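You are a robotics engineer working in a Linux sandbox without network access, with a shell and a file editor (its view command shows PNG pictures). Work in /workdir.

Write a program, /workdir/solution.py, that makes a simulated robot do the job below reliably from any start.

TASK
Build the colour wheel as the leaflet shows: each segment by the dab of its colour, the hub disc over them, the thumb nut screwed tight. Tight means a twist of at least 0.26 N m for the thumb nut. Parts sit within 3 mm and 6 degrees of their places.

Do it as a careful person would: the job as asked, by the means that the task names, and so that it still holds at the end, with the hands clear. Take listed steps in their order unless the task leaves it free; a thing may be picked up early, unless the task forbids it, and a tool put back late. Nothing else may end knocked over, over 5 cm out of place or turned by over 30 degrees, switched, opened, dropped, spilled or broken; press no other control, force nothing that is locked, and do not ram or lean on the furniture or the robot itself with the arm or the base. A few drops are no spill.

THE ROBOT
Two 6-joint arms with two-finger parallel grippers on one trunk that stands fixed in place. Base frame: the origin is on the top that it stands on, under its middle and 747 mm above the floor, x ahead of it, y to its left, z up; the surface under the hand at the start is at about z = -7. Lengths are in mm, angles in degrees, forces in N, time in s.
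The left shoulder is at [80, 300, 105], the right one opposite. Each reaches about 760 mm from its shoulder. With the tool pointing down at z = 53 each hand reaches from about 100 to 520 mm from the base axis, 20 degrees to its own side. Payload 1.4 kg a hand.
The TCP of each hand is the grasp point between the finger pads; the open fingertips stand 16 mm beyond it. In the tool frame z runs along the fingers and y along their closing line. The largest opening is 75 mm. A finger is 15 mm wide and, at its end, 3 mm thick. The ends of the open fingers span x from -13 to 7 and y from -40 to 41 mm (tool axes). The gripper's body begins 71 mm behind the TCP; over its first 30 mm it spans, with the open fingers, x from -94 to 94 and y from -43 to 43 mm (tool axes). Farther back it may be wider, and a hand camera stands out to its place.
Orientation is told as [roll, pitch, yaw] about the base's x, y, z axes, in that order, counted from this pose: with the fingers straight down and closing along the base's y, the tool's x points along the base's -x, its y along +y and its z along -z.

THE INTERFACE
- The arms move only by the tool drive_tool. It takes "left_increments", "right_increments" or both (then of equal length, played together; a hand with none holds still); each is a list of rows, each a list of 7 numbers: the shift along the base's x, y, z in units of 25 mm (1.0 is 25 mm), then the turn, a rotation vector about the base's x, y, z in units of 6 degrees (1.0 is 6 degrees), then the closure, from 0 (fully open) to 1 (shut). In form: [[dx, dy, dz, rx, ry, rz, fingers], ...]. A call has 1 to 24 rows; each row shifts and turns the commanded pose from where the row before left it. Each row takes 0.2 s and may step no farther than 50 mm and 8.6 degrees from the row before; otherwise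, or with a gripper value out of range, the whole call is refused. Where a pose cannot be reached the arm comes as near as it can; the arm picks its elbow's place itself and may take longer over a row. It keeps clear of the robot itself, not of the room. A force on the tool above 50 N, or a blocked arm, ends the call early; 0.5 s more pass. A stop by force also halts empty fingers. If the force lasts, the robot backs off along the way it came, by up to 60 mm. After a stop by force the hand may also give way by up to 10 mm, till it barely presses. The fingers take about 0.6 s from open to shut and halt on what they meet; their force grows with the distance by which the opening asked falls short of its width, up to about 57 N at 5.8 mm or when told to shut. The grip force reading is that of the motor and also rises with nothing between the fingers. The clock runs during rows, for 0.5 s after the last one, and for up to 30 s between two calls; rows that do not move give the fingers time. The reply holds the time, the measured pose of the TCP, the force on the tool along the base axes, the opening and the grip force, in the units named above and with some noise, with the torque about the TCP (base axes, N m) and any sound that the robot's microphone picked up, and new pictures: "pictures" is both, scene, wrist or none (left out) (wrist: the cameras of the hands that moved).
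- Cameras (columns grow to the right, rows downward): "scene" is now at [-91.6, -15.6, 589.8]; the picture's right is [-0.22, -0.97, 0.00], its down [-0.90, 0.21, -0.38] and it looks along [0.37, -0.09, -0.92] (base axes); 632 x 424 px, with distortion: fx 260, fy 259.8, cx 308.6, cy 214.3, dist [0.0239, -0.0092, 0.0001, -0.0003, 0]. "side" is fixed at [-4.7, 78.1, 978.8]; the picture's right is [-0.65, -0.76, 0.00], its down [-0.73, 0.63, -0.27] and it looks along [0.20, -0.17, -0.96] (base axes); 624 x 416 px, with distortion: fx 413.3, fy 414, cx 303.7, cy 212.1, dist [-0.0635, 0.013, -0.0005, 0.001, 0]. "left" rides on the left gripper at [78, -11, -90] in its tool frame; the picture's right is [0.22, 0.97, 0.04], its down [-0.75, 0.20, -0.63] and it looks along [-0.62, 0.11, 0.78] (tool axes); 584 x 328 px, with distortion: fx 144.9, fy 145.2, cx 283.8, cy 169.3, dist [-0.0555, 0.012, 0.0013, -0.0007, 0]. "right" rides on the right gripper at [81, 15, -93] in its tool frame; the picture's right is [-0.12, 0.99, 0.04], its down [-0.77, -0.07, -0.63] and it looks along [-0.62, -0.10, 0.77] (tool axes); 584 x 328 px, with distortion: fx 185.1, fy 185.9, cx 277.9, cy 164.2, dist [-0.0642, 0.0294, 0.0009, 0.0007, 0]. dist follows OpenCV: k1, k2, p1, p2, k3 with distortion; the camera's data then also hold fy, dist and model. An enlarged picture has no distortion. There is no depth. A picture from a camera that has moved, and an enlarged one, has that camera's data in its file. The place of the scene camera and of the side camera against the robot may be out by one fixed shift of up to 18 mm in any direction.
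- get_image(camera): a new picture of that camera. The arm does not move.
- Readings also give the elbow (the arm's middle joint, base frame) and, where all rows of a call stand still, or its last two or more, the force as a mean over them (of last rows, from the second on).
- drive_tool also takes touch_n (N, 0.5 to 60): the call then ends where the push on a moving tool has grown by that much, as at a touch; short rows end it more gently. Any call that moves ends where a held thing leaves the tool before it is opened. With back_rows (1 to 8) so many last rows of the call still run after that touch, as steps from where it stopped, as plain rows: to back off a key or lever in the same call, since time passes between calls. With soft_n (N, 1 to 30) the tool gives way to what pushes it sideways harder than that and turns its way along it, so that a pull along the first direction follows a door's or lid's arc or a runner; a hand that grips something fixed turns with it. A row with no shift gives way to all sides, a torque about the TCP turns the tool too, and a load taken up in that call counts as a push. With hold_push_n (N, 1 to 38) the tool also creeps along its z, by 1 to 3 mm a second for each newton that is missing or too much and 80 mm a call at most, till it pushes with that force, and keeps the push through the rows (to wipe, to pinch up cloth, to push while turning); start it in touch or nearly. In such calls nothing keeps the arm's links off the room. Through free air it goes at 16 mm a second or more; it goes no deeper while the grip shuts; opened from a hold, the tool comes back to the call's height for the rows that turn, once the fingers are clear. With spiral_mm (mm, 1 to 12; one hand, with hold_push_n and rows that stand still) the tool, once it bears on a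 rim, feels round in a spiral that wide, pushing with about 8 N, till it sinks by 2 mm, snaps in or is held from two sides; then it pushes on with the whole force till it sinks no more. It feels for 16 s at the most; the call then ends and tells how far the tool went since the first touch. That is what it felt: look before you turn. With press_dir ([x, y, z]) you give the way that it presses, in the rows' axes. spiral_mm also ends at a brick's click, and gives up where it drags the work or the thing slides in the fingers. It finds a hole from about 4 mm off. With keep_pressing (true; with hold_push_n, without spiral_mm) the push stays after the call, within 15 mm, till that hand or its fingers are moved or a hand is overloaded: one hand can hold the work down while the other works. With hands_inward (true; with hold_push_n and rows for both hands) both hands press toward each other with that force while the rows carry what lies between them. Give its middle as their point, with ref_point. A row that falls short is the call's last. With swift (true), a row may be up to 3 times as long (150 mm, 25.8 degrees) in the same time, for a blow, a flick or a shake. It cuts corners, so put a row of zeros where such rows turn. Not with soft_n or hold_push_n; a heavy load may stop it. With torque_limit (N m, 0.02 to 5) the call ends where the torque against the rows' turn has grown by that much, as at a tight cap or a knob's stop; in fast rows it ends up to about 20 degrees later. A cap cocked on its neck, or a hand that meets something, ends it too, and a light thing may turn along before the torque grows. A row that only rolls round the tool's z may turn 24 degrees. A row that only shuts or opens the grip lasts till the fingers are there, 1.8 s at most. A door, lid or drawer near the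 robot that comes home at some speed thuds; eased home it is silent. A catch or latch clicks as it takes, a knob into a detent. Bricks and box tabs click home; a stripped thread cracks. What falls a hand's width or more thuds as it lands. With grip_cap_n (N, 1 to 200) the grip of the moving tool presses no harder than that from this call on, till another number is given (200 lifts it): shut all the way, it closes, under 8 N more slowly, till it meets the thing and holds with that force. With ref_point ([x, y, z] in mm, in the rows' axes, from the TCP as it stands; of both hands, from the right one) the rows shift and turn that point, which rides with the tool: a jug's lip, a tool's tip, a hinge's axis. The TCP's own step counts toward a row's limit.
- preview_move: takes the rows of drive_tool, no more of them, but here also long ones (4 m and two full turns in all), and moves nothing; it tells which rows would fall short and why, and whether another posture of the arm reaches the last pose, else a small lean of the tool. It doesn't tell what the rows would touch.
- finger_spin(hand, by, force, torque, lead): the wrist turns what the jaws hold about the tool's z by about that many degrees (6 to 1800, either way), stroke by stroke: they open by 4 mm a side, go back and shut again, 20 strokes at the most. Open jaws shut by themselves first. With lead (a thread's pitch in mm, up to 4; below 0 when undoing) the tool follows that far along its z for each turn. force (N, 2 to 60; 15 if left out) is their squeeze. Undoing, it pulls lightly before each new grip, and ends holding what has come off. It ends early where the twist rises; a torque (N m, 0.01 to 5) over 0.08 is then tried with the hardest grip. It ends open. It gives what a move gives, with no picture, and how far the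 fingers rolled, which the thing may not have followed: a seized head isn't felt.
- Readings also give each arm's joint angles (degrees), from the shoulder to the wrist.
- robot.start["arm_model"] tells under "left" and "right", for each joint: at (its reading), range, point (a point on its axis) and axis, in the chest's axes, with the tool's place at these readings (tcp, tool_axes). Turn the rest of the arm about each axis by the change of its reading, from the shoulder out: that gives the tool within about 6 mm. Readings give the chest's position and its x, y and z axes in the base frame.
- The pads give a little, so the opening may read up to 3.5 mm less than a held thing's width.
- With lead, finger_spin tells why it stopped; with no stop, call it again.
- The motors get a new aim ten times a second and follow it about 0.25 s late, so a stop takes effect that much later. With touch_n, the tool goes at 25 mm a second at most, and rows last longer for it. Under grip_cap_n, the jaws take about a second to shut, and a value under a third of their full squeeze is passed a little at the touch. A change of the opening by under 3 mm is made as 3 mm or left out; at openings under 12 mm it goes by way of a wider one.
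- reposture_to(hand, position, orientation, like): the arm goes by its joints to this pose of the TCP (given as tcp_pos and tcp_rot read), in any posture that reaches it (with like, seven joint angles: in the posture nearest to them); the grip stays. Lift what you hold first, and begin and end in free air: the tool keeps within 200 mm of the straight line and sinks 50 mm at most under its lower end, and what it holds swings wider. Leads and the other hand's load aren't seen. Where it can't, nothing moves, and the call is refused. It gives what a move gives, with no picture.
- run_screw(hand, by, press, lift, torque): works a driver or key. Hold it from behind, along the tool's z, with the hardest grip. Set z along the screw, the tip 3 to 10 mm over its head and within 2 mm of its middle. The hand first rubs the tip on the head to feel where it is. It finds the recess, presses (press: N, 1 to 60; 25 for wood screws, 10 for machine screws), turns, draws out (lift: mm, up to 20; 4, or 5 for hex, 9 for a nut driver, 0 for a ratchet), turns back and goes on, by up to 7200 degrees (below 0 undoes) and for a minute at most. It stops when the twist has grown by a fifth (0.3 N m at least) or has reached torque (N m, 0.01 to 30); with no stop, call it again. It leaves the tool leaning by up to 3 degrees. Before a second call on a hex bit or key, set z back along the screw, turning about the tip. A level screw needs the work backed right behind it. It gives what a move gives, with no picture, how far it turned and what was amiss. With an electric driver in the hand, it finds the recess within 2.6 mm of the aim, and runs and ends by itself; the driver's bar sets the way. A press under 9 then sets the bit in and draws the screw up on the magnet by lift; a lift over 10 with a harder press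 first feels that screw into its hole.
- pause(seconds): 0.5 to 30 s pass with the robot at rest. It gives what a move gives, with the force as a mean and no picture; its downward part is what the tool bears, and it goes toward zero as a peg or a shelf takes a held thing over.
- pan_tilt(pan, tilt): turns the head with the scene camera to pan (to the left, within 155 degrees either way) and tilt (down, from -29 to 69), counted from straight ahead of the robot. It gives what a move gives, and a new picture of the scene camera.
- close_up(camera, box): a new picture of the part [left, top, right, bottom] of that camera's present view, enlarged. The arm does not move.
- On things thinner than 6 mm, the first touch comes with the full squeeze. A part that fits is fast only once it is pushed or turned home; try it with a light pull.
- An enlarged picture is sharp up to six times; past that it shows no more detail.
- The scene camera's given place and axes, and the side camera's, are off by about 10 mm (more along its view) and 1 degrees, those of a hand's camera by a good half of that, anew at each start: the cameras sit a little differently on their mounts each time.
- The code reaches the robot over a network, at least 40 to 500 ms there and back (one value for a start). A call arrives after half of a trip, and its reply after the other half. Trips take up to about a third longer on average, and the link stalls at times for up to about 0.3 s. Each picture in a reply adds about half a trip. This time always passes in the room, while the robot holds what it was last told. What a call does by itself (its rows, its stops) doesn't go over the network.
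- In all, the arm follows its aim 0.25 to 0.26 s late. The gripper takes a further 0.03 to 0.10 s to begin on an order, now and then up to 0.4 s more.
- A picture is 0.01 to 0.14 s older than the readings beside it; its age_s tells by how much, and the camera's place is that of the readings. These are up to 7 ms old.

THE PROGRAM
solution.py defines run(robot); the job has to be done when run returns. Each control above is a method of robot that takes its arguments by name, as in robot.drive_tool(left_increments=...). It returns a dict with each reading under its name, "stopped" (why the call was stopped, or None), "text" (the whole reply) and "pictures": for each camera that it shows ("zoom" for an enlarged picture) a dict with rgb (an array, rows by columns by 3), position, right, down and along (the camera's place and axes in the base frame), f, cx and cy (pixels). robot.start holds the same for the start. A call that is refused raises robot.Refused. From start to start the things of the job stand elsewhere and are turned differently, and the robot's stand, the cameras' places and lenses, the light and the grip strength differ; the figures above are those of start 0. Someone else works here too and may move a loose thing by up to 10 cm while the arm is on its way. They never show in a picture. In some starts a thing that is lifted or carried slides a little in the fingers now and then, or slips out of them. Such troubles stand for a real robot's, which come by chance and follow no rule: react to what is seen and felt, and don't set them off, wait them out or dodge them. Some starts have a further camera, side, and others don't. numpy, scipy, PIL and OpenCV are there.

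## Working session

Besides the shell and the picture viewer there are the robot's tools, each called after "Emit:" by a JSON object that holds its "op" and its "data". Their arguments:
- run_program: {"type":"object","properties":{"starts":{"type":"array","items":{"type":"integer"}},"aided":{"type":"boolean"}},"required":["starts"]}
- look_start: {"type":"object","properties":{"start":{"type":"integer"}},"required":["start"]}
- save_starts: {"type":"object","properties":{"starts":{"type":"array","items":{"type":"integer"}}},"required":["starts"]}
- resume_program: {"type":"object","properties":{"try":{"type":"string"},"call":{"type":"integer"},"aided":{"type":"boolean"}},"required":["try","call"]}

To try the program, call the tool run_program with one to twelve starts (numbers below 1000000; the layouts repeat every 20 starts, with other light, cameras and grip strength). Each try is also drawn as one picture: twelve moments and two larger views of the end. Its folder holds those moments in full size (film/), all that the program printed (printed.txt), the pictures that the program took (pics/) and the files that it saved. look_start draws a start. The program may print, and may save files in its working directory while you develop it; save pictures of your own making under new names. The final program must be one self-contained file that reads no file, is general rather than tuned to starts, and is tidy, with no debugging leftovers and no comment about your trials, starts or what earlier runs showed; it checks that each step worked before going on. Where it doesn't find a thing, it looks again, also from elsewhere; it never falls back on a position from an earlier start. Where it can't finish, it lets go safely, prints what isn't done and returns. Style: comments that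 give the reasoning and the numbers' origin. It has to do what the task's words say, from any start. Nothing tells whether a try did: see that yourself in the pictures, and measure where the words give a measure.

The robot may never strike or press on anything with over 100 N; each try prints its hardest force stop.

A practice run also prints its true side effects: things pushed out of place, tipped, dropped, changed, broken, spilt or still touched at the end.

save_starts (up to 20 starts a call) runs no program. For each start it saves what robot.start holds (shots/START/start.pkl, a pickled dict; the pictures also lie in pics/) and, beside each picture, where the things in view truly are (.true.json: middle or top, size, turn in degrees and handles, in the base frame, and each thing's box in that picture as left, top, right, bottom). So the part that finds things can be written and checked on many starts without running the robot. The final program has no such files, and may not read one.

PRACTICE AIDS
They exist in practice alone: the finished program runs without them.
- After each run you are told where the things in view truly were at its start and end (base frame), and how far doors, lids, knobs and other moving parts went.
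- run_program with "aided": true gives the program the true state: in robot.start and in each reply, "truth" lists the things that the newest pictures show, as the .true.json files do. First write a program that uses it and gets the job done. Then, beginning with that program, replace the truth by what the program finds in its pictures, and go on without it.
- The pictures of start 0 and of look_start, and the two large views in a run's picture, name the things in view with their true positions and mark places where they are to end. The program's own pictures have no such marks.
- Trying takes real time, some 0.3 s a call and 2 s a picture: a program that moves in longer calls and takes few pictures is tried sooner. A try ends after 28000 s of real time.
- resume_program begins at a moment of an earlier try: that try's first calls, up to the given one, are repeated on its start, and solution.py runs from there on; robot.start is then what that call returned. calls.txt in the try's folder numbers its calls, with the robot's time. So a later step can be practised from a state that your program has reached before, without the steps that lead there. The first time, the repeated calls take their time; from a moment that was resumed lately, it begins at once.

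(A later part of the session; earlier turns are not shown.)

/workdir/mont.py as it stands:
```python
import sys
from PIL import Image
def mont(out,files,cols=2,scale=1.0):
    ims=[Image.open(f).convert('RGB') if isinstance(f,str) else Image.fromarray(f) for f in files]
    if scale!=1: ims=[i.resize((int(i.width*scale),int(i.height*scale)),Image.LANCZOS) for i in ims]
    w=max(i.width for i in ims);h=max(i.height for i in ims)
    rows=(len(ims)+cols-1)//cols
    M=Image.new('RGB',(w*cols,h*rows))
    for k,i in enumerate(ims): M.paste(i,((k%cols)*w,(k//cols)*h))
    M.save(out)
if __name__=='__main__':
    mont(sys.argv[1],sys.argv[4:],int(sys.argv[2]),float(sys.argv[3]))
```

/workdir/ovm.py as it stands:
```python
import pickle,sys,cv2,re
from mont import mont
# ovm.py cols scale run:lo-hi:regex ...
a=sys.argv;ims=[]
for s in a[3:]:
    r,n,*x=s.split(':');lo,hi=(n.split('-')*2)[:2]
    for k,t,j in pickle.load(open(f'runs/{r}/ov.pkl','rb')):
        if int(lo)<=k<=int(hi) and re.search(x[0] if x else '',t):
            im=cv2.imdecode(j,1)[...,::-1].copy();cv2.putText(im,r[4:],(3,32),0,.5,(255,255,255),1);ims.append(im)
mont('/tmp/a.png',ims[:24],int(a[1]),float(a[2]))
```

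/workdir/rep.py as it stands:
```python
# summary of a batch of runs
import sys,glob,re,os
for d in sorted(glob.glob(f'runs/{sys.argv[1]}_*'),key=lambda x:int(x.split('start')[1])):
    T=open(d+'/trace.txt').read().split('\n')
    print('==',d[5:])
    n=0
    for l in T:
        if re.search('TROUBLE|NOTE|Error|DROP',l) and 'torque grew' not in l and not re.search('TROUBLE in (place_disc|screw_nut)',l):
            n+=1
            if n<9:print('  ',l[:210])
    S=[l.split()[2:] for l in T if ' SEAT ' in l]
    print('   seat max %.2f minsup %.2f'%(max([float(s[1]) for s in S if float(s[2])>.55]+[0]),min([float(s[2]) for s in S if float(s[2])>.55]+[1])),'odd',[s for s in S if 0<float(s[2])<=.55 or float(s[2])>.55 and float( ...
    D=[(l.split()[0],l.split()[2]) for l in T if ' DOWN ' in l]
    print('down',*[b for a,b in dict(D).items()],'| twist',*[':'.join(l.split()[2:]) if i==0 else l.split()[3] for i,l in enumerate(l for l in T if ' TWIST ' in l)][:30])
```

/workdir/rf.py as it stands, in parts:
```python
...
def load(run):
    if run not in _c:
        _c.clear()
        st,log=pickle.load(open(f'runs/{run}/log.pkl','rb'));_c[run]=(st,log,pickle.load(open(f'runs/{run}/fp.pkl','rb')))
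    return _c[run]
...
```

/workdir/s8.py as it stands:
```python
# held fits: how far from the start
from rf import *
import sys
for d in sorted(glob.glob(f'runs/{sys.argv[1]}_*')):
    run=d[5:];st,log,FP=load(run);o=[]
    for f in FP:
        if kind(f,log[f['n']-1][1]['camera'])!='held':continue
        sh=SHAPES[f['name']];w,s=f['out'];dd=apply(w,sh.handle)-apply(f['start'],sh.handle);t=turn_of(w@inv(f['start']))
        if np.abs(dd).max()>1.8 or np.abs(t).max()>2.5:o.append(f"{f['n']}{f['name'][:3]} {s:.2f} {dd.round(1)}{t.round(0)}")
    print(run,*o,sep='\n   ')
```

Emit:
{"op": "run_program", "data": {"starts": [11,17,32,6,36,40,41,42,43,44,45,47], "aided": true}}

```text
start 11: the program ran to its end; ended at 452 s after 287 calls; force stops 0; side effects: none; picture: runs/013_start11/film.png
truly, at the start (base frame, mm): red segment middle [371.0, 180.0, 34.0], turned -155.0 degrees; orange segment middle [215.0, -184.0, 34.0], turned -178.0 degrees; yellow segment middle [293.0, 293.0, 34.0], turned -137.0 degrees; green segment middle [247.0, 183.0, 34.0], turned 91.0 degrees; blue segment middle [266.0, -265.0, 34.0], turned -10.0 degrees; purple segment middle [323.0, -186.0, 34.0], turned -108.0 degrees; hub disc middle [421.0, 254.0, 30.0], turned 8.0 degrees; thumb nut middle [383.0, -243.0, 29.0], turned -38.0 degrees; teal paint pot middle [300.0, -456.0, 64.0], turned -150.0 degrees; round wax brush middle [155.0, -466.0, 78.0], turned -19.0 degrees; colour wheel work board middle [318.0, -2.0, 15.0], turned -94.0 degrees; colour wheel frame middle [289.0, 0.0, 44.0], turned -94.0 degrees; colour wheel leaflet middle [614.0, 25.0, 121.0], turned -95.0 degrees; teal t-shirt middle [524.0, -689.0, 34.0], its own corners (two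 of the hem, then the upper outer ends) [[445.0, -688.0, 4.0], [517.0, -685.0, 4.0], [566.0, -791.0, 4.0], [475.0, -608.0, 4.0]], the middle of its top edge [606.0, -717.0, 8.0], 20% lying open; wash basket middle [520.0, -698.0, 37.0], turned -94.0 degrees
truly, at the end (base frame, mm): red segment middle [336.0, -5.0, 52.0], turned -95.0 degrees; orange segment middle [309.0, -43.0, 52.0], turned -155.0 degrees; yellow segment middle [262.0, -38.0, 52.0], turned 145.0 degrees; green segment middle [242.0, 4.0, 52.0], turned 85.0 degrees; blue segment middle [269.0, 43.0, 52.0], turned 25.0 degrees; purple segment middle [316.0, 40.0, 52.0], turned -36.0 degrees; hub disc middle [288.0, 0.0, 53.0], turned -37.0 degrees; thumb nut middle [289.0, 0.0, 68.0], turned 72.0 degrees; teal paint pot middle [300.0, -456.0, 64.0], turned -150.0 degrees; round wax brush middle [155.0, -466.0, 78.0], turned -19.0 degrees; colour wheel frame middle [289.0, 0.0, 44.0], turned -95.0 degrees; colour wheel work board middle [318.0, -2.0, 15.0], turned -94.0 degrees; folded teal t-shirt middle [92.0, -728.0, 29.0], turned -93.0 degrees; folded teal t-shirt middle [102.0, -724.0, 8.0], turned -95.0 degrees

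start 17: the program ran to its end; ended at 498 s after 311 calls; force stops 0; side effects: none; picture: runs/013_start17/film.png
truly, at the start (base frame, mm): red segment middle [366.0, -276.0, 29.0], turned 78.0 degrees; orange segment middle [328.0, 129.0, 29.0], turned -82.0 degrees; yellow segment middle [247.0, 218.0, 29.0], turned -125.0 degrees; green segment middle [247.0, -249.0, 29.0], turned -141.0 degrees; blue segment middle [218.0, 106.0, 29.0], turned 56.0 degrees; purple segment middle [309.0, -357.0, 29.0], turned -57.0 degrees; hub disc middle [388.0, 193.0, 25.0], turned 21.0 degrees; thumb nut middle [430.0, -302.0, 24.0], turned 19.0 degrees; colour wheel work board middle [323.0, -71.0, 11.0], turned -86.0 degrees; colour wheel frame middle [293.0, -73.0, 39.0], turned -86.0 degrees; teal paint pot middle [279.0, -562.0, 59.0], turned -81.0 degrees; colour wheel leaflet middle [594.0, 24.0, 118.0], turned -87.0 degrees
truly, at the end (base frame, mm): red segment middle [340.0, -71.0, 46.0], turned -87.0 degrees; orange segment middle [319.0, -113.0, 46.0], turned -147.0 degrees; yellow segment middle [272.0, -114.0, 46.0], turned 153.0 degrees; green segment middle [247.0, -75.0, 46.0], turned 93.0 degrees; blue segment middle [268.0, -33.0, 46.0], turned 33.0 degrees; purple segment middle [316.0, -31.0, 46.0], turned -28.0 degrees; hub disc middle [293.0, -73.0, 48.0], turned -93.0 degrees; thumb nut middle [293.0, -73.0, 62.0], turned -79.0 degrees; teal paint pot middle [279.0, -562.0, 59.0], turned -81.0 degrees; colour wheel frame middle [293.0, -73.0, 39.0], turned -87.0 degrees; colour wheel work board middle [323.0, -71.0, 11.0], turned -86.0 degrees

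start 32: the program ran to its end; ended at 623 s after 317 calls; force stops 0; side effects: none; picture: runs/013_start32/film.png
truly, at the start (base frame, mm): red segment middle [328.0, 253.0, 30.0], turned 94.0 degrees; orange segment middle [380.0, 147.0, 30.0], turned -78.0 degrees; yellow segment middle [231.0, -152.0, 30.0], turned -150.0 degrees; green segment middle [263.0, -258.0, 30.0], turned -138.0 degrees; blue segment middle [357.0, -170.0, 30.0], turned 31.0 degrees; purple segment middle [279.0, 166.0, 30.0], turned -5.0 degrees; hub disc middle [430.0, 237.0, 27.0], turned 129.0 degrees; thumb nut middle [365.0, -269.0, 26.0], turned 130.0 degrees; water cup middle [409.0, -467.0, 47.0], turned -146.0 degrees; colour wheel leaflet middle [601.0, -96.0, 122.0], turned -87.0 degrees; colour wheel work board middle [328.0, -8.0, 13.0], turned -95.0 degrees; colour wheel frame middle [300.0, -5.0, 41.0], turned -95.0 degrees; teal t-shirt middle [525.0, -697.0, 33.0], its own corners (two of the hem, then the upper outer ends) [[446.0, -695.0, 2.0], [519.0, -693.0, 2.0], [566.0, -799.0, 2.0], [477.0, -616.0, 2.0]], the middle of its top edge [607.0, -726.0, 6.0], 20% lying open; wash basket middle [522.0, -706.0, 38.0], turned -95.0 degrees
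truly, at the end (base frame, mm): red segment middle [345.0, -10.0, 47.0], turned -96.0 degrees; orange segment middle [318.0, -47.0, 47.0], turned -156.0 degrees; yellow segment middle [273.0, -42.0, 47.0], turned 144.0 degrees; green segment middle [255.0, -1.0, 47.0], turned 84.0 degrees; blue segment middle [282.0, 36.0, 47.0], turned 24.0 degrees; purple segment middle [327.0, 31.0, 47.0], turned -36.0 degrees; hub disc middle [300.0, -5.0, 49.0], turned 90.0 degrees; thumb nut middle [300.0, -5.0, 63.0], turned -111.0 degrees; water cup middle [409.0, -467.0, 47.0], turned -146.0 degrees; colour wheel frame middle [300.0, -5.0, 41.0], turned -96.0 degrees; colour wheel work board middle [328.0, -8.0, 13.0], turned -95.0 degrees

start 6: the program ran to its end; ended at 556 s after 346 calls; force stops 0; side effects: none; picture: runs/013_start6/film.png
truly, at the start (base frame, mm): red segment middle [371.0, 103.0, 26.0], turned -180.0 degrees; orange segment middle [201.0, -189.0, 26.0], turned 180.0 degrees; yellow segment middle [299.0, -223.0, 26.0], turned 91.0 degrees; green segment middle [300.0, 221.0, 26.0], turned -95.0 degrees; blue segment middle [235.0, 122.0, 26.0], turned 23.0 degrees; purple segment middle [203.0, -282.0, 26.0], turned -115.0 degrees; hub disc middle [402.0, 196.0, 23.0], turned 146.0 degrees; thumb nut middle [331.0, -301.0, 22.0], turned -133.0 degrees; colour wheel leaflet middle [568.0, -159.0, 120.0], turned -99.0 degrees; round wax brush middle [645.0, 161.0, 72.0], turned -18.0 degrees; colour wheel work board middle [293.0, -42.0, 9.0], turned -97.0 degrees; colour wheel frame middle [265.0, -38.0, 36.0], turned -97.0 degrees
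truly, at the end (base frame, mm): red segment middle [310.0, -44.0, 43.0], turned -98.0 degrees; orange segment middle [282.0, -80.0, 43.0], turned -158.0 degrees; yellow segment middle [238.0, -74.0, 43.0], turned 142.0 degrees; green segment middle [221.0, -32.0, 43.0], turned 82.0 degrees; blue segment middle [248.0, 4.0, 43.0], turned 22.0 degrees; purple segment middle [293.0, -3.0, 43.0], turned -38.0 degrees; hub disc middle [265.0, -38.0, 45.0], turned 103.0 degrees; thumb nut middle [265.0, -38.0, 59.0], turned 15.0 degrees; colour wheel frame middle [265.0, -38.0, 36.0], turned -98.0 degrees; colour wheel work board middle [293.0, -42.0, 9.0], turned -97.0 degrees; colour wheel leaflet middle [568.0, -159.0, 120.0], turned -99.0 degrees

start 36: the program ran to its end; ended at 589 s after 309 calls; force stops 0; side effects: none; picture: runs/013_start36/film.png
truly, at the start (base frame, mm): red segment middle [376.0, 113.0, 32.0], turned 50.0 degrees; orange segment middle [315.0, 256.0, 32.0], turned 118.0 degrees; yellow segment middle [336.0, -213.0, 32.0], turned -103.0 degrees; green segment middle [222.0, -179.0, 32.0], turned 75.0 degrees; blue segment middle [250.0, 173.0, 32.0], turned 85.0 degrees; purple segment middle [265.0, -268.0, 32.0], turned 75.0 degrees; hub disc middle [425.0, 213.0, 29.0], turned -142.0 degrees; thumb nut middle [341.0, -282.0, 28.0], turned -146.0 degrees; round wax brush middle [496.0, 411.0, 78.0], turned -88.0 degrees; colour wheel leaflet middle [609.0, -125.0, 128.0], turned -95.0 degrees; white paint pot middle [612.0, -499.0, 64.0], turned -70.0 degrees; colour wheel work board middle [317.0, -26.0, 15.0], turned -96.0 degrees; colour wheel frame middle [289.0, -23.0, 42.0], turned -96.0 degrees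; water cup middle [78.0, -512.0, 49.0], turned -177.0 degrees; teal t-shirt middle [493.0, -721.0, 35.0], its own corners (two of the hem, then the upper outer ends) [[414.0, -717.0, 5.0], [487.0, -717.0, 5.0], [531.0, -825.0, 4.0], [448.0, -638.0, 4.0]], the middle of its top edge [574.0, -753.0, 8.0], 20% lying open
truly, at the end (base frame, mm): red segment middle [334.0, -29.0, 49.0], turned -98.0 degrees; orange segment middle [307.0, -65.0, 49.0], turned -158.0 degrees; yellow segment middle [262.0, -58.0, 49.0], turned 142.0 degrees; green segment middle [245.0, -17.0, 49.0], turned 82.0 degrees; blue segment middle [273.0, 19.0, 49.0], turned 22.0 degrees; purple segment middle [317.0, 13.0, 49.0], turned -38.0 degrees; hub disc middle [289.0, -24.0, 51.0], turned -147.0 degrees; thumb nut middle [289.0, -23.0, 65.0], turned -168.0 degrees; water cup middle [78.0, -512.0, 49.0], turned -177.0 degrees; round wax brush middle [496.0, 411.0, 78.0], turned -88.0 degrees; colour wheel frame middle [289.0, -23.0, 42.0], turned -98.0 degrees; colour wheel work board middle [317.0, -26.0, 15.0], turned -96.0 degrees; white paint pot middle [612.0, -499.0, 64.0], turned -70.0 degrees

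start 40: the program ran to its end; ended at 632 s after 304 calls; force stops 0; side effects: none; picture: runs/013_start40/film.png
truly, at the start (base frame, mm): red segment middle [231.0, 219.0, 28.0], turned -137.0 degrees; orange segment middle [205.0, -246.0, 28.0], turned 78.0 degrees; yellow segment middle [295.0, 146.0, 28.0], turned -172.0 degrees; green segment middle [192.0, 118.0, 28.0], turned 90.0 degrees; blue segment middle [240.0, -341.0, 28.0], turned 9.0 degrees; purple segment middle [335.0, -204.0, 28.0], turned 84.0 degrees; hub disc middle [332.0, 210.0, 24.0], turned -104.0 degrees; thumb nut middle [373.0, -279.0, 23.0], turned 117.0 degrees; colour wheel leaflet middle [549.0, -89.0, 116.0], turned -82.0 degrees; colour wheel work board middle [267.0, -52.0, 10.0], turned -86.0 degrees; colour wheel frame middle [238.0, -54.0, 38.0], turned -86.0 degrees; round wax brush middle [37.0, -496.0, 72.0], turned 108.0 degrees
truly, at the end (base frame, mm): red segment middle [284.0, -52.0, 45.0], turned -87.0 degrees; orange segment middle [263.0, -93.0, 45.0], turned -147.0 degrees; yellow segment middle [217.0, -95.0, 45.0], turned 153.0 degrees; green segment middle [193.0, -56.0, 45.0], turned 93.0 degrees; blue segment middle [213.0, -15.0, 45.0], turned 33.0 degrees; purple segment middle [259.0, -13.0, 45.0], turned -27.0 degrees; hub disc middle [238.0, -53.0, 47.0], turned -150.0 degrees; thumb nut middle [238.0, -54.0, 61.0], turned -116.0 degrees; round wax brush middle [37.0, -496.0, 72.0], turned 108.0 degrees; colour wheel frame middle [238.0, -54.0, 38.0], turned -87.0 degrees; colour wheel work board middle [267.0, -52.0, 10.0], turned -86.0 degrees; colour wheel leaflet middle [549.0, -89.0, 116.0], turned -82.0 degrees

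start 41: the program ran to its end; ended at 698 s after 436 calls; force stops 0; side effects: none; picture: runs/013_start41/film.png
truly, at the start (base frame, mm): red segment middle [330.0, 199.0, 31.0], turned -140.0 degrees; orange segment middle [358.0, -269.0, 31.0], turned 95.0 degrees; yellow segment middle [257.0, -347.0, 31.0], turned -107.0 degrees; green segment middle [390.0, 95.0, 31.0], turned -130.0 degrees; blue segment middle [250.0, 126.0, 31.0], turned 150.0 degrees; purple segment middle [256.0, -246.0, 31.0], turned -20.0 degrees; hub disc middle [440.0, 173.0, 27.0], turned -154.0 degrees; thumb nut middle [404.0, -350.0, 26.0], turned 177.0 degrees; colour wheel work board middle [338.0, -80.0, 13.0], turned -94.0 degrees; colour wheel frame middle [309.0, -78.0, 41.0], turned -94.0 degrees; round wax brush middle [645.0, -452.0, 75.0], turned -39.0 degrees; colour wheel leaflet middle [619.0, -93.0, 126.0], turned -99.0 degrees
truly, at the end (base frame, mm): red segment middle [355.0, -80.0, 48.0], turned -94.0 degrees; orange segment middle [327.0, -118.0, 48.0], turned -154.0 degrees; yellow segment middle [281.0, -115.0, 48.0], turned 146.0 degrees; green segment middle [261.0, -73.0, 48.0], turned 86.0 degrees; blue segment middle [288.0, -34.0, 48.0], turned 26.0 degrees; purple segment middle [334.0, -38.0, 48.0], turned -35.0 degrees; hub disc middle [307.0, -76.0, 50.0], turned 115.0 degrees; thumb nut middle [308.0, -76.0, 64.0], turned 74.0 degrees; colour wheel frame middle [308.0, -76.0, 41.0], turned -94.0 degrees; colour wheel work board middle [338.0, -80.0, 13.0], turned -94.0 degrees; round wax brush middle [645.0, -452.0, 75.0], turned -39.0 degrees
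Looking again: the yellow doesn't go into its pocket.
Looking again: the yellow doesn't go into its pocket.

start 42: the program ran to its end; ended at 565 s after 310 calls; force stops 0; side effects: none; picture: runs/013_start42/film.png
truly, at the start (base frame, mm): red segment middle [319.0, 314.0, 34.0], turned 178.0 degrees; orange segment middle [256.0, 233.0, 34.0], turned -37.0 degrees; yellow segment middle [259.0, -115.0, 34.0], turned -142.0 degrees; green segment middle [302.0, -226.0, 34.0], turned 75.0 degrees; blue segment middle [338.0, -145.0, 34.0], turned -170.0 degrees; purple segment middle [372.0, 194.0, 34.0], turned 104.0 degrees; hub disc middle [428.0, 287.0, 30.0], turned -122.0 degrees; thumb nut middle [394.0, -205.0, 29.0], turned -86.0 degrees; white paint pot middle [483.0, 487.0, 65.0], turned 178.0 degrees; colour wheel work board middle [337.0, 39.0, 16.0], turned -92.0 degrees; colour wheel frame middle [309.0, 40.0, 44.0], turned -92.0 degrees; colour wheel leaflet middle [622.0, 107.0, 128.0], turned -94.0 degrees; teal t-shirt middle [564.0, -641.0, 36.0], its own corners (two of the hem, then the upper outer ends) [[485.0, -642.0, 6.0], [557.0, -637.0, 6.0], [609.0, -741.0, 5.0], [512.0, -562.0, 5.0]], the middle of its top edge [647.0, -667.0, 9.0], 20% lying open; wash basket middle [561.0, -650.0, 41.0], turned -92.0 degrees
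truly, at the end (base frame, mm): red segment middle [354.0, 38.0, 51.0], turned -93.0 degrees; orange segment middle [329.0, 0.0, 51.0], turned -153.0 degrees; yellow segment middle [284.0, 3.0, 51.0], turned 147.0 degrees; green segment middle [264.0, 44.0, 51.0], turned 86.0 degrees; blue segment middle [289.0, 81.0, 51.0], turned 26.0 degrees; purple segment middle [334.0, 78.0, 51.0], turned -33.0 degrees; hub disc middle [309.0, 41.0, 52.0], turned -165.0 degrees; thumb nut middle [309.0, 41.0, 66.0], turned 162.0 degrees; white paint pot middle [483.0, 487.0, 65.0], turned 178.0 degrees; colour wheel frame middle [309.0, 41.0, 44.0], turned -93.0 degrees; colour wheel work board middle [337.0, 39.0, 16.0], turned -92.0 degrees; folded teal t-shirt middle [134.0, -693.0, 31.0], turned -91.0 degrees; folded teal t-shirt middle [144.0, -689.0, 9.0], turned -94.0 degrees
Looking again: the nut is not where it seemed to be.

start 43: the program ran to its end; ended at 472 s after 294 calls; force stops 0; side effects: none; picture: runs/013_start43/film.png
truly, at the start (base frame, mm): red segment middle [329.0, -270.0, 32.0], turned -128.0 degrees; orange segment middle [307.0, 210.0, 32.0], turned 3.0 degrees; yellow segment middle [373.0, 147.0, 32.0], turned 92.0 degrees; green segment middle [293.0, -201.0, 32.0], turned 38.0 degrees; blue segment middle [237.0, 150.0, 32.0], turned -16.0 degrees; purple segment middle [381.0, -191.0, 32.0], turned -129.0 degrees; hub disc middle [407.0, 221.0, 29.0], turned -89.0 degrees; thumb nut middle [430.0, -258.0, 28.0], turned -45.0 degrees; colour wheel frame middle [316.0, -33.0, 42.0], turned -86.0 degrees; colour wheel work board middle [344.0, -31.0, 15.0], turned -86.0 degrees; colour wheel leaflet middle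 [612.0, 41.0, 128.0], turned -82.0 degrees
truly, at the end (base frame, mm): red segment middle [360.0, -31.0, 49.0], turned -87.0 degrees; orange segment middle [340.0, -70.0, 49.0], turned -147.0 degrees; yellow segment middle [296.0, -73.0, 49.0], turned 153.0 degrees; green segment middle [272.0, -35.0, 49.0], turned 93.0 degrees; blue segment middle [292.0, 4.0, 49.0], turned 33.0 degrees; purple segment middle [336.0, 7.0, 49.0], turned -28.0 degrees; hub disc middle [317.0, -34.0, 51.0], turned -54.0 degrees; thumb nut middle [316.0, -33.0, 65.0], turned 168.0 degrees; colour wheel frame middle [316.0, -33.0, 42.0], turned -87.0 degrees; colour wheel work board middle [344.0, -31.0, 15.0], turned -86.0 degrees

start 44: the program ran to its end; ended at 526 s after 302 calls; force stops 0; side effects: none; picture: runs/013_start44/film.png
truly, at the start (base frame, mm): red segment middle [275.0, 115.0, 27.0], turned 98.0 degrees; orange segment middle [386.0, 102.0, 27.0], turned -58.0 degrees; yellow segment middle [354.0, -235.0, 27.0], turned -46.0 degrees; green segment middle [279.0, -249.0, 27.0], turned 64.0 degrees; blue segment middle [313.0, 240.0, 27.0], turned -136.0 degrees; purple segment middle [332.0, -326.0, 27.0], turned -119.0 degrees; hub disc middle [440.0, 208.0, 24.0], turned -129.0 degrees; thumb nut middle [447.0, -294.0, 22.0], turned -38.0 degrees; colour wheel frame middle [326.0, -57.0, 38.0], turned -90.0 degrees; colour wheel work board middle [356.0, -57.0, 9.0], turned -90.0 degrees; water cup middle [115.0, -483.0, 43.0], turned -133.0 degrees; colour wheel leaflet middle [635.0, -22.0, 120.0], turned -85.0 degrees
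truly, at the end (base frame, mm): red segment middle [373.0, -58.0, 45.0], turned -91.0 degrees; orange segment middle [349.0, -99.0, 45.0], turned -151.0 degrees; yellow segment middle [302.0, -98.0, 45.0], turned 149.0 degrees; green segment middle [278.0, -56.0, 45.0], turned 89.0 degrees; blue segment middle [303.0, -15.0, 45.0], turned 29.0 degrees; purple segment middle [351.0, -16.0, 45.0], turned -31.0 degrees; hub disc middle [325.0, -57.0, 47.0], turned 177.0 degrees; thumb nut middle [326.0, -57.0, 62.0], turned 61.0 degrees; water cup middle [115.0, -483.0, 43.0], turned -133.0 degrees; colour wheel frame middle [326.0, -57.0, 38.0], turned -91.0 degrees; colour wheel work board middle [356.0, -57.0, 9.0], turned -90.0 degrees

start 45: the program ran to its end; ended at 500 s after 297 calls; force stops 0; side effects: none; picture: runs/013_start45/film.png
truly, at the start (base frame, mm): red segment middle [227.0, 201.0, 30.0], turned -107.0 degrees; orange segment middle [359.0, 160.0, 30.0], turned -116.0 degrees; yellow segment middle [259.0, 279.0, 30.0], turned -161.0 degrees; green segment middle [359.0, -133.0, 30.0], turned -133.0 degrees; blue segment middle [313.0, -231.0, 30.0], turned 122.0 degrees; purple segment middle [239.0, -159.0, 30.0], turned -44.0 degrees; hub disc middle [389.0, 258.0, 27.0], turned -87.0 degrees; thumb nut middle [398.0, -205.0, 25.0], turned -137.0 degrees; water cup middle [667.0, 349.0, 48.0], turned 96.0 degrees; colour wheel work board middle [321.0, 9.0, 13.0], turned -87.0 degrees; colour wheel frame middle [293.0, 8.0, 40.0], turned -87.0 degrees; colour wheel leaflet middle [603.0, 31.0, 123.0], turned -97.0 degrees; teal t-shirt middle [603.0, -650.0, 34.0], its own corners (two of the hem, then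 the upper outer ends) [[525.0, -658.0, 3.0], [596.0, -647.0, 3.0], [657.0, -746.0, 3.0], [545.0, -576.0, 3.0]], the middle of its top edge [688.0, -669.0, 7.0], 20% lying open; wash basket middle [601.0, -660.0, 40.0], turned -87.0 degrees
truly, at the end (base frame, mm): red segment middle [336.0, 11.0, 47.0], turned -88.0 degrees; orange segment middle [316.0, -28.0, 47.0], turned -148.0 degrees; yellow segment middle [272.0, -30.0, 47.0], turned 152.0 degrees; green segment middle [248.0, 7.0, 47.0], turned 92.0 degrees; blue segment middle [269.0, 46.0, 47.0], turned 32.0 degrees; purple segment middle [313.0, 48.0, 47.0], turned -28.0 degrees; hub disc middle [293.0, 9.0, 49.0], turned -131.0 degrees; thumb nut middle [292.0, 9.0, 62.0], turned -69.0 degrees; colour wheel frame middle [292.0, 9.0, 40.0], turned -88.0 degrees; colour wheel work board middle [321.0, 9.0, 13.0], turned -87.0 degrees; folded teal t-shirt middle [179.0, -738.0, 28.0], turned -86.0 degrees

start 47: the program ran to its end; ended at 526 s after 333 calls; force stops 0; side effects: none; picture: runs/013_start47/film.png
truly, at the start (base frame, mm): red segment middle [239.0, -154.0, 30.0], turned 93.0 degrees; orange segment middle [372.0, -166.0, 30.0], turned -167.0 degrees; yellow segment middle [361.0, 195.0, 30.0], turned 141.0 degrees; green segment middle [225.0, 205.0, 30.0], turned 177.0 degrees; blue segment middle [245.0, 286.0, 30.0], turned -6.0 degrees; purple segment middle [282.0, -266.0, 30.0], turned -67.0 degrees; hub disc middle [381.0, 287.0, 26.0], turned -39.0 degrees; thumb nut middle [423.0, -219.0, 25.0], turned 13.0 degrees; colour wheel work board middle [315.0, 23.0, 12.0], turned -86.0 degrees; colour wheel frame middle [286.0, 21.0, 40.0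], turned -86.0 degrees; colour wheel leaflet middle [597.0, 48.0, 118.0], turned -93.0 degrees; round wax brush middle [108.0, 497.0, 74.0], turned 127.0 degrees; teal t-shirt middle [611.0, -629.0, 32.0], its own corners (two of the hem, then the upper outer ends) [[533.0, -639.0, 1.0], [604.0, -626.0, 1.0], [667.0, -725.0, 1.0], [552.0, -556.0, 1.0]], the middle of its top edge [697.0, -647.0, 5.0], 20% lying open; wash basket middle [609.0, -639.0, 38.0], turned -86.0 degrees
truly, at the end (base frame, mm): red segment middle [332.0, 24.0, 47.0], turned -87.0 degrees; orange segment middle [310.0, -17.0, 47.0], turned -147.0 degrees; yellow segment middle [264.0, -20.0, 47.0], turned 153.0 degrees; green segment middle [238.0, 20.0, 47.0], turned 93.0 degrees; blue segment middle [260.0, 62.0, 47.0], turned 33.0 degrees; purple segment middle [307.0, 64.0, 47.0], turned -27.0 degrees; hub disc middle [285.0, 22.0, 49.0], turned -83.0 degrees; thumb nut middle [285.0, 22.0, 63.0], turned 55.0 degrees; round wax brush middle [108.0, 497.0, 74.0], turned 127.0 degrees; colour wheel frame middle [285.0, 22.0, 40.0], turned -87.0 degrees; colour wheel work board middle [315.0, 23.0, 12.0], turned -86.0 degrees; folded teal t-shirt middle [189.0, -726.0, 26.0], turned -85.0 degrees; folded teal t-shirt middle [198.0, -722.0, 5.0], turned -88.0 degrees
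```

```bash
cd /workdir && python3 rep.py 013; python3 s8.py 013; ls runs/013_start41; cat runs/013_start41/printed.txt
```

```text
== 013_start6
   seat max 1.18 minsup 0.95 odd [] down 0.1 0.7 6.5 6.4 5.8 -0.1 0.0 0.4 0.5 -0.4 -0.6 -9.4 -2.0 -1.9 -1.6 -4.2 | twist 2545:0.14 0.25 0.33 0.3 0.45 0.48
== 013_start11
   seat max 1.20 minsup 0.93 odd [] down 1.2 5.2 1.5 0.9 0.3 0.7 -0.0 -4.7 -7.6 | twist 1842:0.12 0.28 0.37 0.38 0.46 0.46
== 013_start17
   seat max 1.18 minsup 0.97 odd [] down 0.1 1.7 -0.1 0.3 1.1 0.4 -8.2 -1.0 -1.3 -5.8 | twist 2038:0.18 0.28 0.3 0.44 0.37 0.28 0.36 0.28 0.2 0.17 0.21 0.17 0.17
== 013_start32
   seat max 1.25 minsup 0.95 odd [] down 0.0 1.0 1.0 1.1 0.5 0.4 -3.9 -3.6 | twist 2553:0.15 0.2 0.4 0.32 0.55
== 013_start36
   seat max 1.27 minsup 0.96 odd [] down 0.4 1.2 0.3 1.4 -0.0 0.2 -0.7 -0.3 -8.6 -2.6 -2.4 -5.9 | twist 2328:0.17 0.26 0.32 0.34 0.45 0.5
== 013_start40
   seat max 1.45 minsup 0.96 odd [] down 0.5 -0.8 1.0 1.1 0.4 0.9 -8.3 -4.4 | twist 2197:0.16 0.31 0.4 0.31 0.34 0.4 0.36 0.38 0.18 0.08 0.18 0.24 0.4
== 013_start41
   [127] TROUBLE in place_segment the yellow doesn't go into its pocket
   [180] TROUBLE in place_segment the yellow doesn't go into its pocket
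   seat max 1.22 minsup 0.94 odd [] down 2.1 0.7 8.2 8.0 8.0 8.5 8.2 8.1 8.7 8.7 8.4 8.0 7.9 8.1 8.4 8.4 8.1 8.8 8.5 8.4 7.8 7.8 0.9 1.5 0.8 0.7 -6.0 -0.4 -0.4 -0.4 -3.6 | twist 2427:0.1 0.24 0.38 0.45 0.5
== 013_start42
   [204] TROUBLE in grasp the nut is not where it seemed to be
   seat max 1.19 minsup 0.94 odd [] down 0.6 0.5 0.2 0.2 1.3 0.3 -9.4 -4.9 | twist 2387:0.07 0.25 0.39 0.5
== 013_start43
   seat max 1.14 minsup 0.94 odd [] down 0.8 2.8 3.8 2.7 1.3 0.3 0.1 -0.6 -0.4 -8.6 -6.1 | twist 1812:0.09 0.25 0.33 0.44 0.47
== 013_start44
   seat max 1.34 minsup 0.93 odd [] down 1.5 0.4 -0.6 -0.2 0.1 -0.2 -10.7 -4.1 | twist 2212:0.15 0.26 0.42 0.54
== 013_start45
   seat max 1.30 minsup 0.93 odd [] down 0.6 -0.2 1.4 0.1 2.0 0.4 -7.4 -5.6 | twist 2234:0.21 0.22 0.43 0.41 0.45 0.54
== 013_start47
   seat max 1.29 minsup 0.94 odd [] down 0.3 0.7 0.4 0.2 -0.1 6.1 6.3 6.4 1.1 -8.0 -4.3 | twist 2631:0.08 0.2 0.25 0.34 0.36 0.32 0.18 0.26 0.36 0.36 0.38 0.38 0.29
013_start11
013_start17
   224nut 0.98 [ 3.1  0.2 -1.6][0. 1. 0.]
013_start32
013_start36
013_start40
013_start41
013_start42
013_start43
013_start44
013_start45
013_start47
013_start6
   208dis 1.00 [ 0.8 -0.1 -0.2][-0. -3.  0.]
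calls.txt
film
film.png
fp.pkl
log.pkl
ov.pkl
pics
printed.txt
solution.py
trace.txt
Looking again: the yellow doesn't go into its pocket.
Looking again: the yellow doesn't go into its pocket.
```

```bash
cd /workdir && awk -F'[][]' '$2>=74 && $2<=104' runs/013_start41/trace.txt | cut -c1-165; rm -f /tmp/a.png; python3 ovm.py 2 1 013_start41:85-105:Frame
```

```text
[74]    move r 1 [1.9 2.2 0.9] [ 0.1 -0.3  0.1] F [-0.2 -0.3 -0.2] T [-1  3 -1] op 12.8 39.4 q46 [ 66. -75.] True
[75]    move r 4 [ 0.3 -0.4  3.7] [-0.3 -0.3 -0.2] F [1.  1.4 5.1] T [18 16  0] op 12.8 39.6 q46 [ 64. -76.] True
[75] DOWN 0.7
[75] DOWN 0.7
[75] DOWN 0.7
[75] let_go orange right
[76]    move r 0 F [-0.2 -0.3  0.2] T [ 1  1 -1] op 27.7 0.0 q46 [ 64. -76.] True
[77]    move r 2 [ 0.3 -1.8 -9.2] [-0.1  0.6 -0.1] F [-0.2  0.1 -0.5] T [-3 -3  2] op 27.7 0.1 q46 [ 72. -77.] True
[77] park right
[78]    move r 2 [0.  0.5 3.5] [-0.7  0.1  0.1] F [-2.2  1.  -3.6] T [-3 -4  2] op 27.7 0.1 q46 [ 85. -11.] True
[78] is_seated orange
[79]   frame 0.99 [-0.4 -0.2  0.3][-0.   0.1 -0. ]
[79]   part Segment 1.00 [-0.1 -0.5 18.4][  0.1   0.8 -60.2] from start [-0.1  0.1 -0.1] [ 0.5  0.5 -0.2]
[79] SEAT orange 0.39 1.0
[79] is_seated -> True
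[79] fit_part yellow
[79] is_seated yellow
[80]   frame 1.00 [-0.3 -0.2  0.2][-0.   0.1 -0. ]
[80]   part Segment 0.00 [-0.6 -0.7 17.7][  -0.1    0.  -120. ] from start [0. 0. 0.] [ 0. -0. -0.]
[80] SEAT yellow 0.0 0.0
[80] is_seated -> False
[80] survey yellow
[81]   part Segment 0.00 [-43.3 -87.6  14.3][ 56.6 -10.5 108.4] from start [ 7.6 -0.4 17. ] [ 55.6 -12.2 105. ]
[81]   part Segment 0.00 [-46.5 -89.1  27.6][ 38.7 -11.2 107.9] from start [ 6.1  3.  14.2] [ 38.  -12.3 104.4]
[81]   part Segment 0.00 [ -26.7 -100.8   -0. ][ 12.9  -5.6 103.2] from start [12.1  5.4 -7.5] [12.6 -6.  99.6]
[82]   part Segment 0.98 [ -76.8 -263.8   -0.7][  0.    0.1 -12.4] from start [ -7.9 -17.2  -0.8] [  0.    0.1 -16.1]
[82] grasp yellow right
[83]    move r 2 [-1.9 -0.6  1.1] [ 0.5 -0.2 -0.5] F [2.5 0.  0.9] T [ 7  6 -1] op 33.7 0.0 q46 [ 72. -50.] True
[84]   part Segment 0.97 [ -75.  -264.5    1.7][  0.    0.3 -12.2] from start [ 1.8 -0.6  2.3] [0.  0.1 0.2]
[85]    move r 3 [ 2.5  1.2 -0.4] [ 0.1 -0.2  0.2] F [-0.3 -0.6  1. ] T [ 4  4 -1] op 33.7 0.1 q46 [ 60. -50.] True
[86]   part Segment 0.99 [ -74.9 -264.1    2. ][  0.1   0.2 -12.1] from start [0.2 0.4 0.3] [ 0.  -0.1  0.1]
[87]    move r 1 [-0.1  1.3 -0.2] [0.1 0.  0.2] F [0.1 1.1 0.8] T [ 0 -1  0] op 33.7 0.1 q46 [ 59. -50.] True
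[88]    move r 1 [-0.2  0.6 -0. ] [-0.1  0.2  0.1] F [-2.5 -1.4 -1.2] T [ 6 -3  1] op 33.7 0.1 q46 [ 58. -50.] True
[89]    move r 1 [ 0.1 -0.7 -0.2] [-0.1  0.1 -0.2] F [2.1 0.2 0.8] T [ 1  2 -3] op 33.7 0.0 q46 [ 58. -50.] True
[90]    move r 0 F [ 0.5 -0.6  1.4] T [-4 -1 -2] op 12.8 31.2 q46 [ 58. -50.] True
[90] place_segment yellow right
[90] lift yellow right
[91]    move r 2 [ 0.5  0.4 -2.7] [ 0.1  0.6 -0. ] F [ 0.1 -0.6 -0.9] T [-1  2  2] op 12.8 36.1 q46 [ 73. -50.] True
[92]    move r 1 [-0.7 -2.5  1.7] [-0.4  0.4 -0.2] F [-0.3 -0.2 -0.5] T [-1 -4  2] op 12.8 35.7 q46 [74. 92.] True
[93]   part Segment 0.99 held [-0.8 -0.  15.7] from start [ 0.4  0.  -0.3] [-0.   1.   0.4]
[93]   frame 1.00 [-0.2  0.5  0.1][-0.1 -0.   0. ]
[94]    move r 1 [-2.1 -0.8  0.8] [-0.1  0.3  0.1] F [ 0.  -0.9  0. ] T [ 2  6 -5] op 12.8 35.8 q46 [73. 94.] True
[95]   part Segment 0.99 held [-0.8  0.  15.7] from start [ 0.1  0.  -0.1] [ 0.   0.5 -0. ]
[95]   frame 1.00 [-0.5  0.2 -0.2][-0.3  0.   0. ]
[96]    move r 1 [ 0.2 -0.3  1.4] [-0.2  0.1 -0.2] F [-0.2  0.  -0.3] T [ 2  2 -2] op 12.8 35.1 q46 [73. 95.] True
[97]    move r 1 [2.3 0.9 0.9] [ 0.4 -0.3  0.1] F [-0.2  0.1  1.3] T [-1  0 -3] op 12.8 35.7 q46 [72. 95.] True
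[98]    move r 1 [-0.9  0.6 -1. ] [-0.1 -0.   0.1] F [ 0.2 -0.1  0.4] T [2 5 1] op 12.8 35.0 q46 [72. 95.] True
[99]    move r 1 [-0.8  0.1  0.9] [0. 0. 0.] F [ 0.2  0.4 -0.2] T [ 0  5 -1] op 12.8 35.3 q46 [70. 95.] True
[100]    move r 4 [-2.3 -1.6 11.2] [-0.1  0.2  0.1] F [ 0.1 -0.7  6.1] T [-4 24  4] op 12.8 35.3 q46 [64. 94.] True
[100] DOWN 8.2
[101]    move r 11 [-2.7 -1.  11. ] [0.3 0.  0.1] F [ 0.3 -0.1  5.1] T [-5 20  2] op 12.8 35.1 q46 [64. 94.] True
[101] DOWN 8.0
[103]    move r 11 [-1.  1. 11.] [ 0.9 -0.4 -0.4] F [-0.4 -0.7  5.8] T [-2 20  0] op 12.8 35.0 q46 [63. 94.] True
[103] DOWN 8.0
[104]    move r 1 [ -0.5  -1.5 -16.1] [-1.   1.1  0.3] F [-0.3  0.2 -1.4] T [ 1  0 -1] op 12.5 35.8 q46 [71. 93.] True
```

View /tmp/a.png

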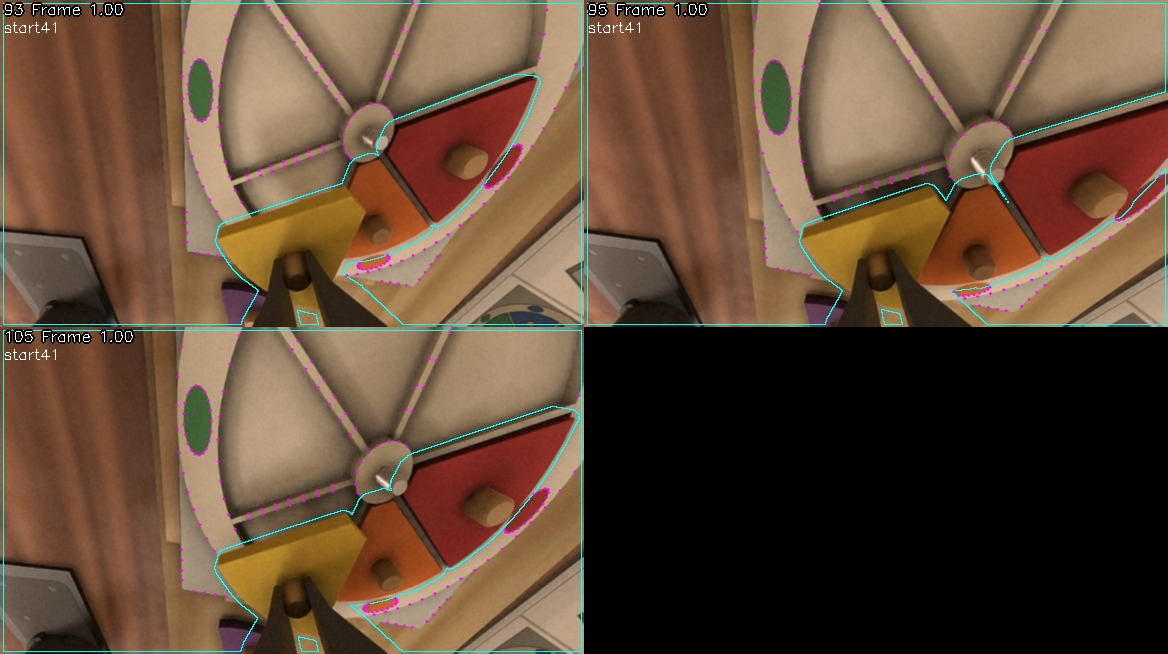

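```bash
cd /workdir && sed -n 97,102p runs/013_start41/calls.txt | cut -c1-150; grep -E "^\[(1[0-9][0-9]|20[0-9])\]" runs/013_start41/trace.txt | grep -E "frame|move r 4 " | cut -c1-130 | head -30; python3 - <<'EOF'
import pickle
st,log=pickle.load(open('runs/013_start41/log.pkl','rb'))
rows=log[99][1]['right_increments'];print(len(rows))
box=log[78][1]['box'];print(box)
open('solution.py','w').write(f'''
rows={rows}
def run(robot):
    l,t,r,b={box}
    box=[(l+r)//2-12,(t+b)//2-12,r,b]
    for a,c in ((0,0),(0,7),(7,10),(10,99)):
        if c:
            x=robot.drive_tool(right_increments=rows[a:c]);print(x['right_tcp_pos'],x['right_tcp_rot'],x['right_force'],x['right_wrist_torque'])
        else: print(robot.start['right_tcp_pos'],robot.start['right_tcp_rot'])
        robot.close_up(camera='scene',box=box)
''')
import numpy as np
print((np.cumsum(np.array(rows)[:,:3],0)*25).round(1).tolist())
EOF
```

```text
97 130.4 s drive_tool
98 131.2 s drive_tool
99 132.7 s drive_tool
100 136.3 s drive_tool
101 139.7 s drive_tool
102 145.1 s drive_tool
[100]    move r 4 [-2.3 -1.6 11.2] [-0.1  0.2  0.1] F [ 0.1 -0.7  6.1] T [-4 24  4] op 12.8 35.3 q46 [64. 94.] True
[105]   frame 1.00 [ 1.  -0.8  0.1][-0.2 -0.  -0.2]
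[107]   frame 1.00 [-0.3 -0.   0. ][-0.3  0.   0. ]
[112]    move r 4 [-2.4 -0.4 11.5] [ 0.2 -0.3  0.4] F [ 0.3 -1.2  7. ] T [-4 22  5] op 12.8 35.6 q46 [64. 94.] True
[117]   frame 1.00 [ 0.9 -0.6 -0.2][-0.2 -0.  -0.2]
[119]   frame 0.99 [-0.7 -0.  -0.4][-0.3  0.1  0. ]
[124]    move r 4 [-2.7 -1.7 11.7] [ 0.7 -0.2  0.3] F [ 1.4 -0.3  9.8] T [-2 36  5] op 12.8 34.9 q46 [64. 94.] True
[134]   frame 1.00 [-0.4  0.2  0.3][-0.   0.1 -0.1]
[147]   frame 1.00 [-0.8  0.6  0. ][-0.2  0.   0. ]
[149]   frame 1.00 [-0.4 -0.1 -0.1][-0.3 -0.  -0.1]
[153]    move r 4 [-2.3 -0.8 11. ] [ 0.1 -0.1  0.8] F [-0.1 -1.   7.6] T [-2 30  3] op 12.8 35.9 q46 [64. 64.] True
[158]   frame 1.00 [ 0.7 -0.6  0.1][-0.3 -0.  -0.3]
[160]   frame 1.00 [-1.  -0.1 -0. ][-0.4  0.   0. ]
[165]    move r 4 [-2.6 -1.3 11.4] [0.5 0.1 0.5] F [ 0.  -0.9  7.4] T [-2 18  4] op 12.8 36.0 q46 [63. 64.] True
[170]   frame 1.00 [ 0.6 -0.6  0.1][-0.2 -0.  -0.2]
[172]   frame 0.98 [-1.2  0.  -0.1][-0.4  0.  -0. ]
[177]    move r 4 [-1.5 -1.  11.8] [-0.1 -0.3  0.6] F [ 0.3 -0.7  5.6] T [-5 20  3] op 12.8 35.9 q46 [63. 65.] True
[187]   frame 0.99 [-0.5  0.4  0.3][-0.   0.1 -0.1]
[200]   frame 0.96 [ 0.1  0.6 -0.2][ 0.   0.1 -0.1]
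[202]   frame 1.00 [ 0.   0.2 -0.3][-0.1  0.2 -0.1]
[207]    move r 4 [-0.3 -2.5 10.9] [-0.7 -0.9 -0.1] F [-1.3  0.6  8.8] T [-21  13  -7] op 12.8 35.2 q46 [ 63. -93.] True
15
[317, 169, 392, 230]
[[0.4, -0.1, -1.2], [0.7, -0.1, -2.4], [1.7, 1.3, -2.4], [2.6, 2.7, -2.4], [3.6, 4.0, -2.4], [4.5, 5.4, -2.3], [5.5, 6.8, -2.3], [6.4, 8.2, -2.3], [5.9, 7.5, -3.7], [5.4, 6.9, -5.0], [4.9, 6.2, -6.4], [4.2, 5.3, -7.9], [3.5, 4.3, -9.5], [2.8, 3.4, -11.0], [2.8, 3.4, -11.0]]
```

Emit:
{"op": "resume_program", "data": {"try": "013_start41", "call": 99, "aided": true}}

```text
start 41: the program ran to its end; ended at 138 s after 7 calls; force stops 0; side effects: segment yellow is still touched; picture: runs/014_start41/film.png
truly, at the start (base frame, mm): red segment middle [330.0, 199.0, 31.0], turned -140.0 degrees; orange segment middle [358.0, -269.0, 31.0], turned 95.0 degrees; yellow segment middle [257.0, -347.0, 31.0], turned -107.0 degrees; green segment middle [390.0, 95.0, 31.0], turned -130.0 degrees; blue segment middle [250.0, 126.0, 31.0], turned 150.0 degrees; purple segment middle [256.0, -246.0, 31.0], turned -20.0 degrees; hub disc middle [440.0, 173.0, 27.0], turned -154.0 degrees; thumb nut middle [404.0, -350.0, 26.0], turned 177.0 degrees; colour wheel work board middle [338.0, -80.0, 13.0], turned -94.0 degrees; colour wheel frame middle [309.0, -78.0, 41.0], turned -94.0 degrees; round wax brush middle [645.0, -452.0, 75.0], turned -39.0 degrees; colour wheel leaflet middle [619.0, -93.0, 126.0], turned -99.0 degrees
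truly, at the end (base frame, mm): red segment middle [356.0, -82.0, 48.0], turned -94.0 degrees; orange segment middle [329.0, -120.0, 48.0], turned -154.0 degrees; yellow segment middle [280.0, -117.0, 56.0], turned 146.0 degrees; green segment middle [390.0, 95.0, 31.0], turned -130.0 degrees; blue segment middle [250.0, 126.0, 31.0], turned 150.0 degrees; purple segment middle [256.0, -246.0, 31.0], turned -20.0 degrees; hub disc middle [440.0, 173.0, 27.0], turned -154.0 degrees; thumb nut middle [404.0, -350.0, 26.0], turned 177.0 degrees; colour wheel frame middle [309.0, -78.0, 41.0], turned -94.0 degrees; colour wheel work board middle [338.0, -80.0, 13.0], turned -94.0 degrees; colour wheel leaflet middle [619.0, -93.0, 126.0], turned -99.0 degrees
[273.6, -124.2, 70.7] [-6.0, -4.3, -61.9]
[275.0, -120.9, 69.6] [-6.9, -4.4, -61.8] [-1.4, -2.2, 1.1] [0.0, 0.05, 0.01]
[275.9, -120.5, 70.1] [-4.1, -3.4, -62.0] [2.0, -0.2, 5.6] [-0.07, 0.22, -0.05]
[275.0, -121.9, 70.4] [-0.9, -1.4, -61.9] [1.6, -0.7, 9.1] [-0.03, 0.31, 0.05]
```

```bash
cd /workdir && rm -f /tmp/a.png; python3 - <<'EOF'
import glob,cv2
from mont import mont
fs=sorted(glob.glob('runs/014_start41/pics/*zoom*.png'));print(fs)
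mont('/tmp/a.png',[cv2.imread(f)[...,::-1] for f in fs],2,1)
EOF
```

```text
['runs/014_start41/pics/120_zoom.png', 'runs/014_start41/pics/122_zoom.png', 'runs/014_start41/pics/125_zoom.png', 'runs/014_start41/pics/127_zoom.png']
```

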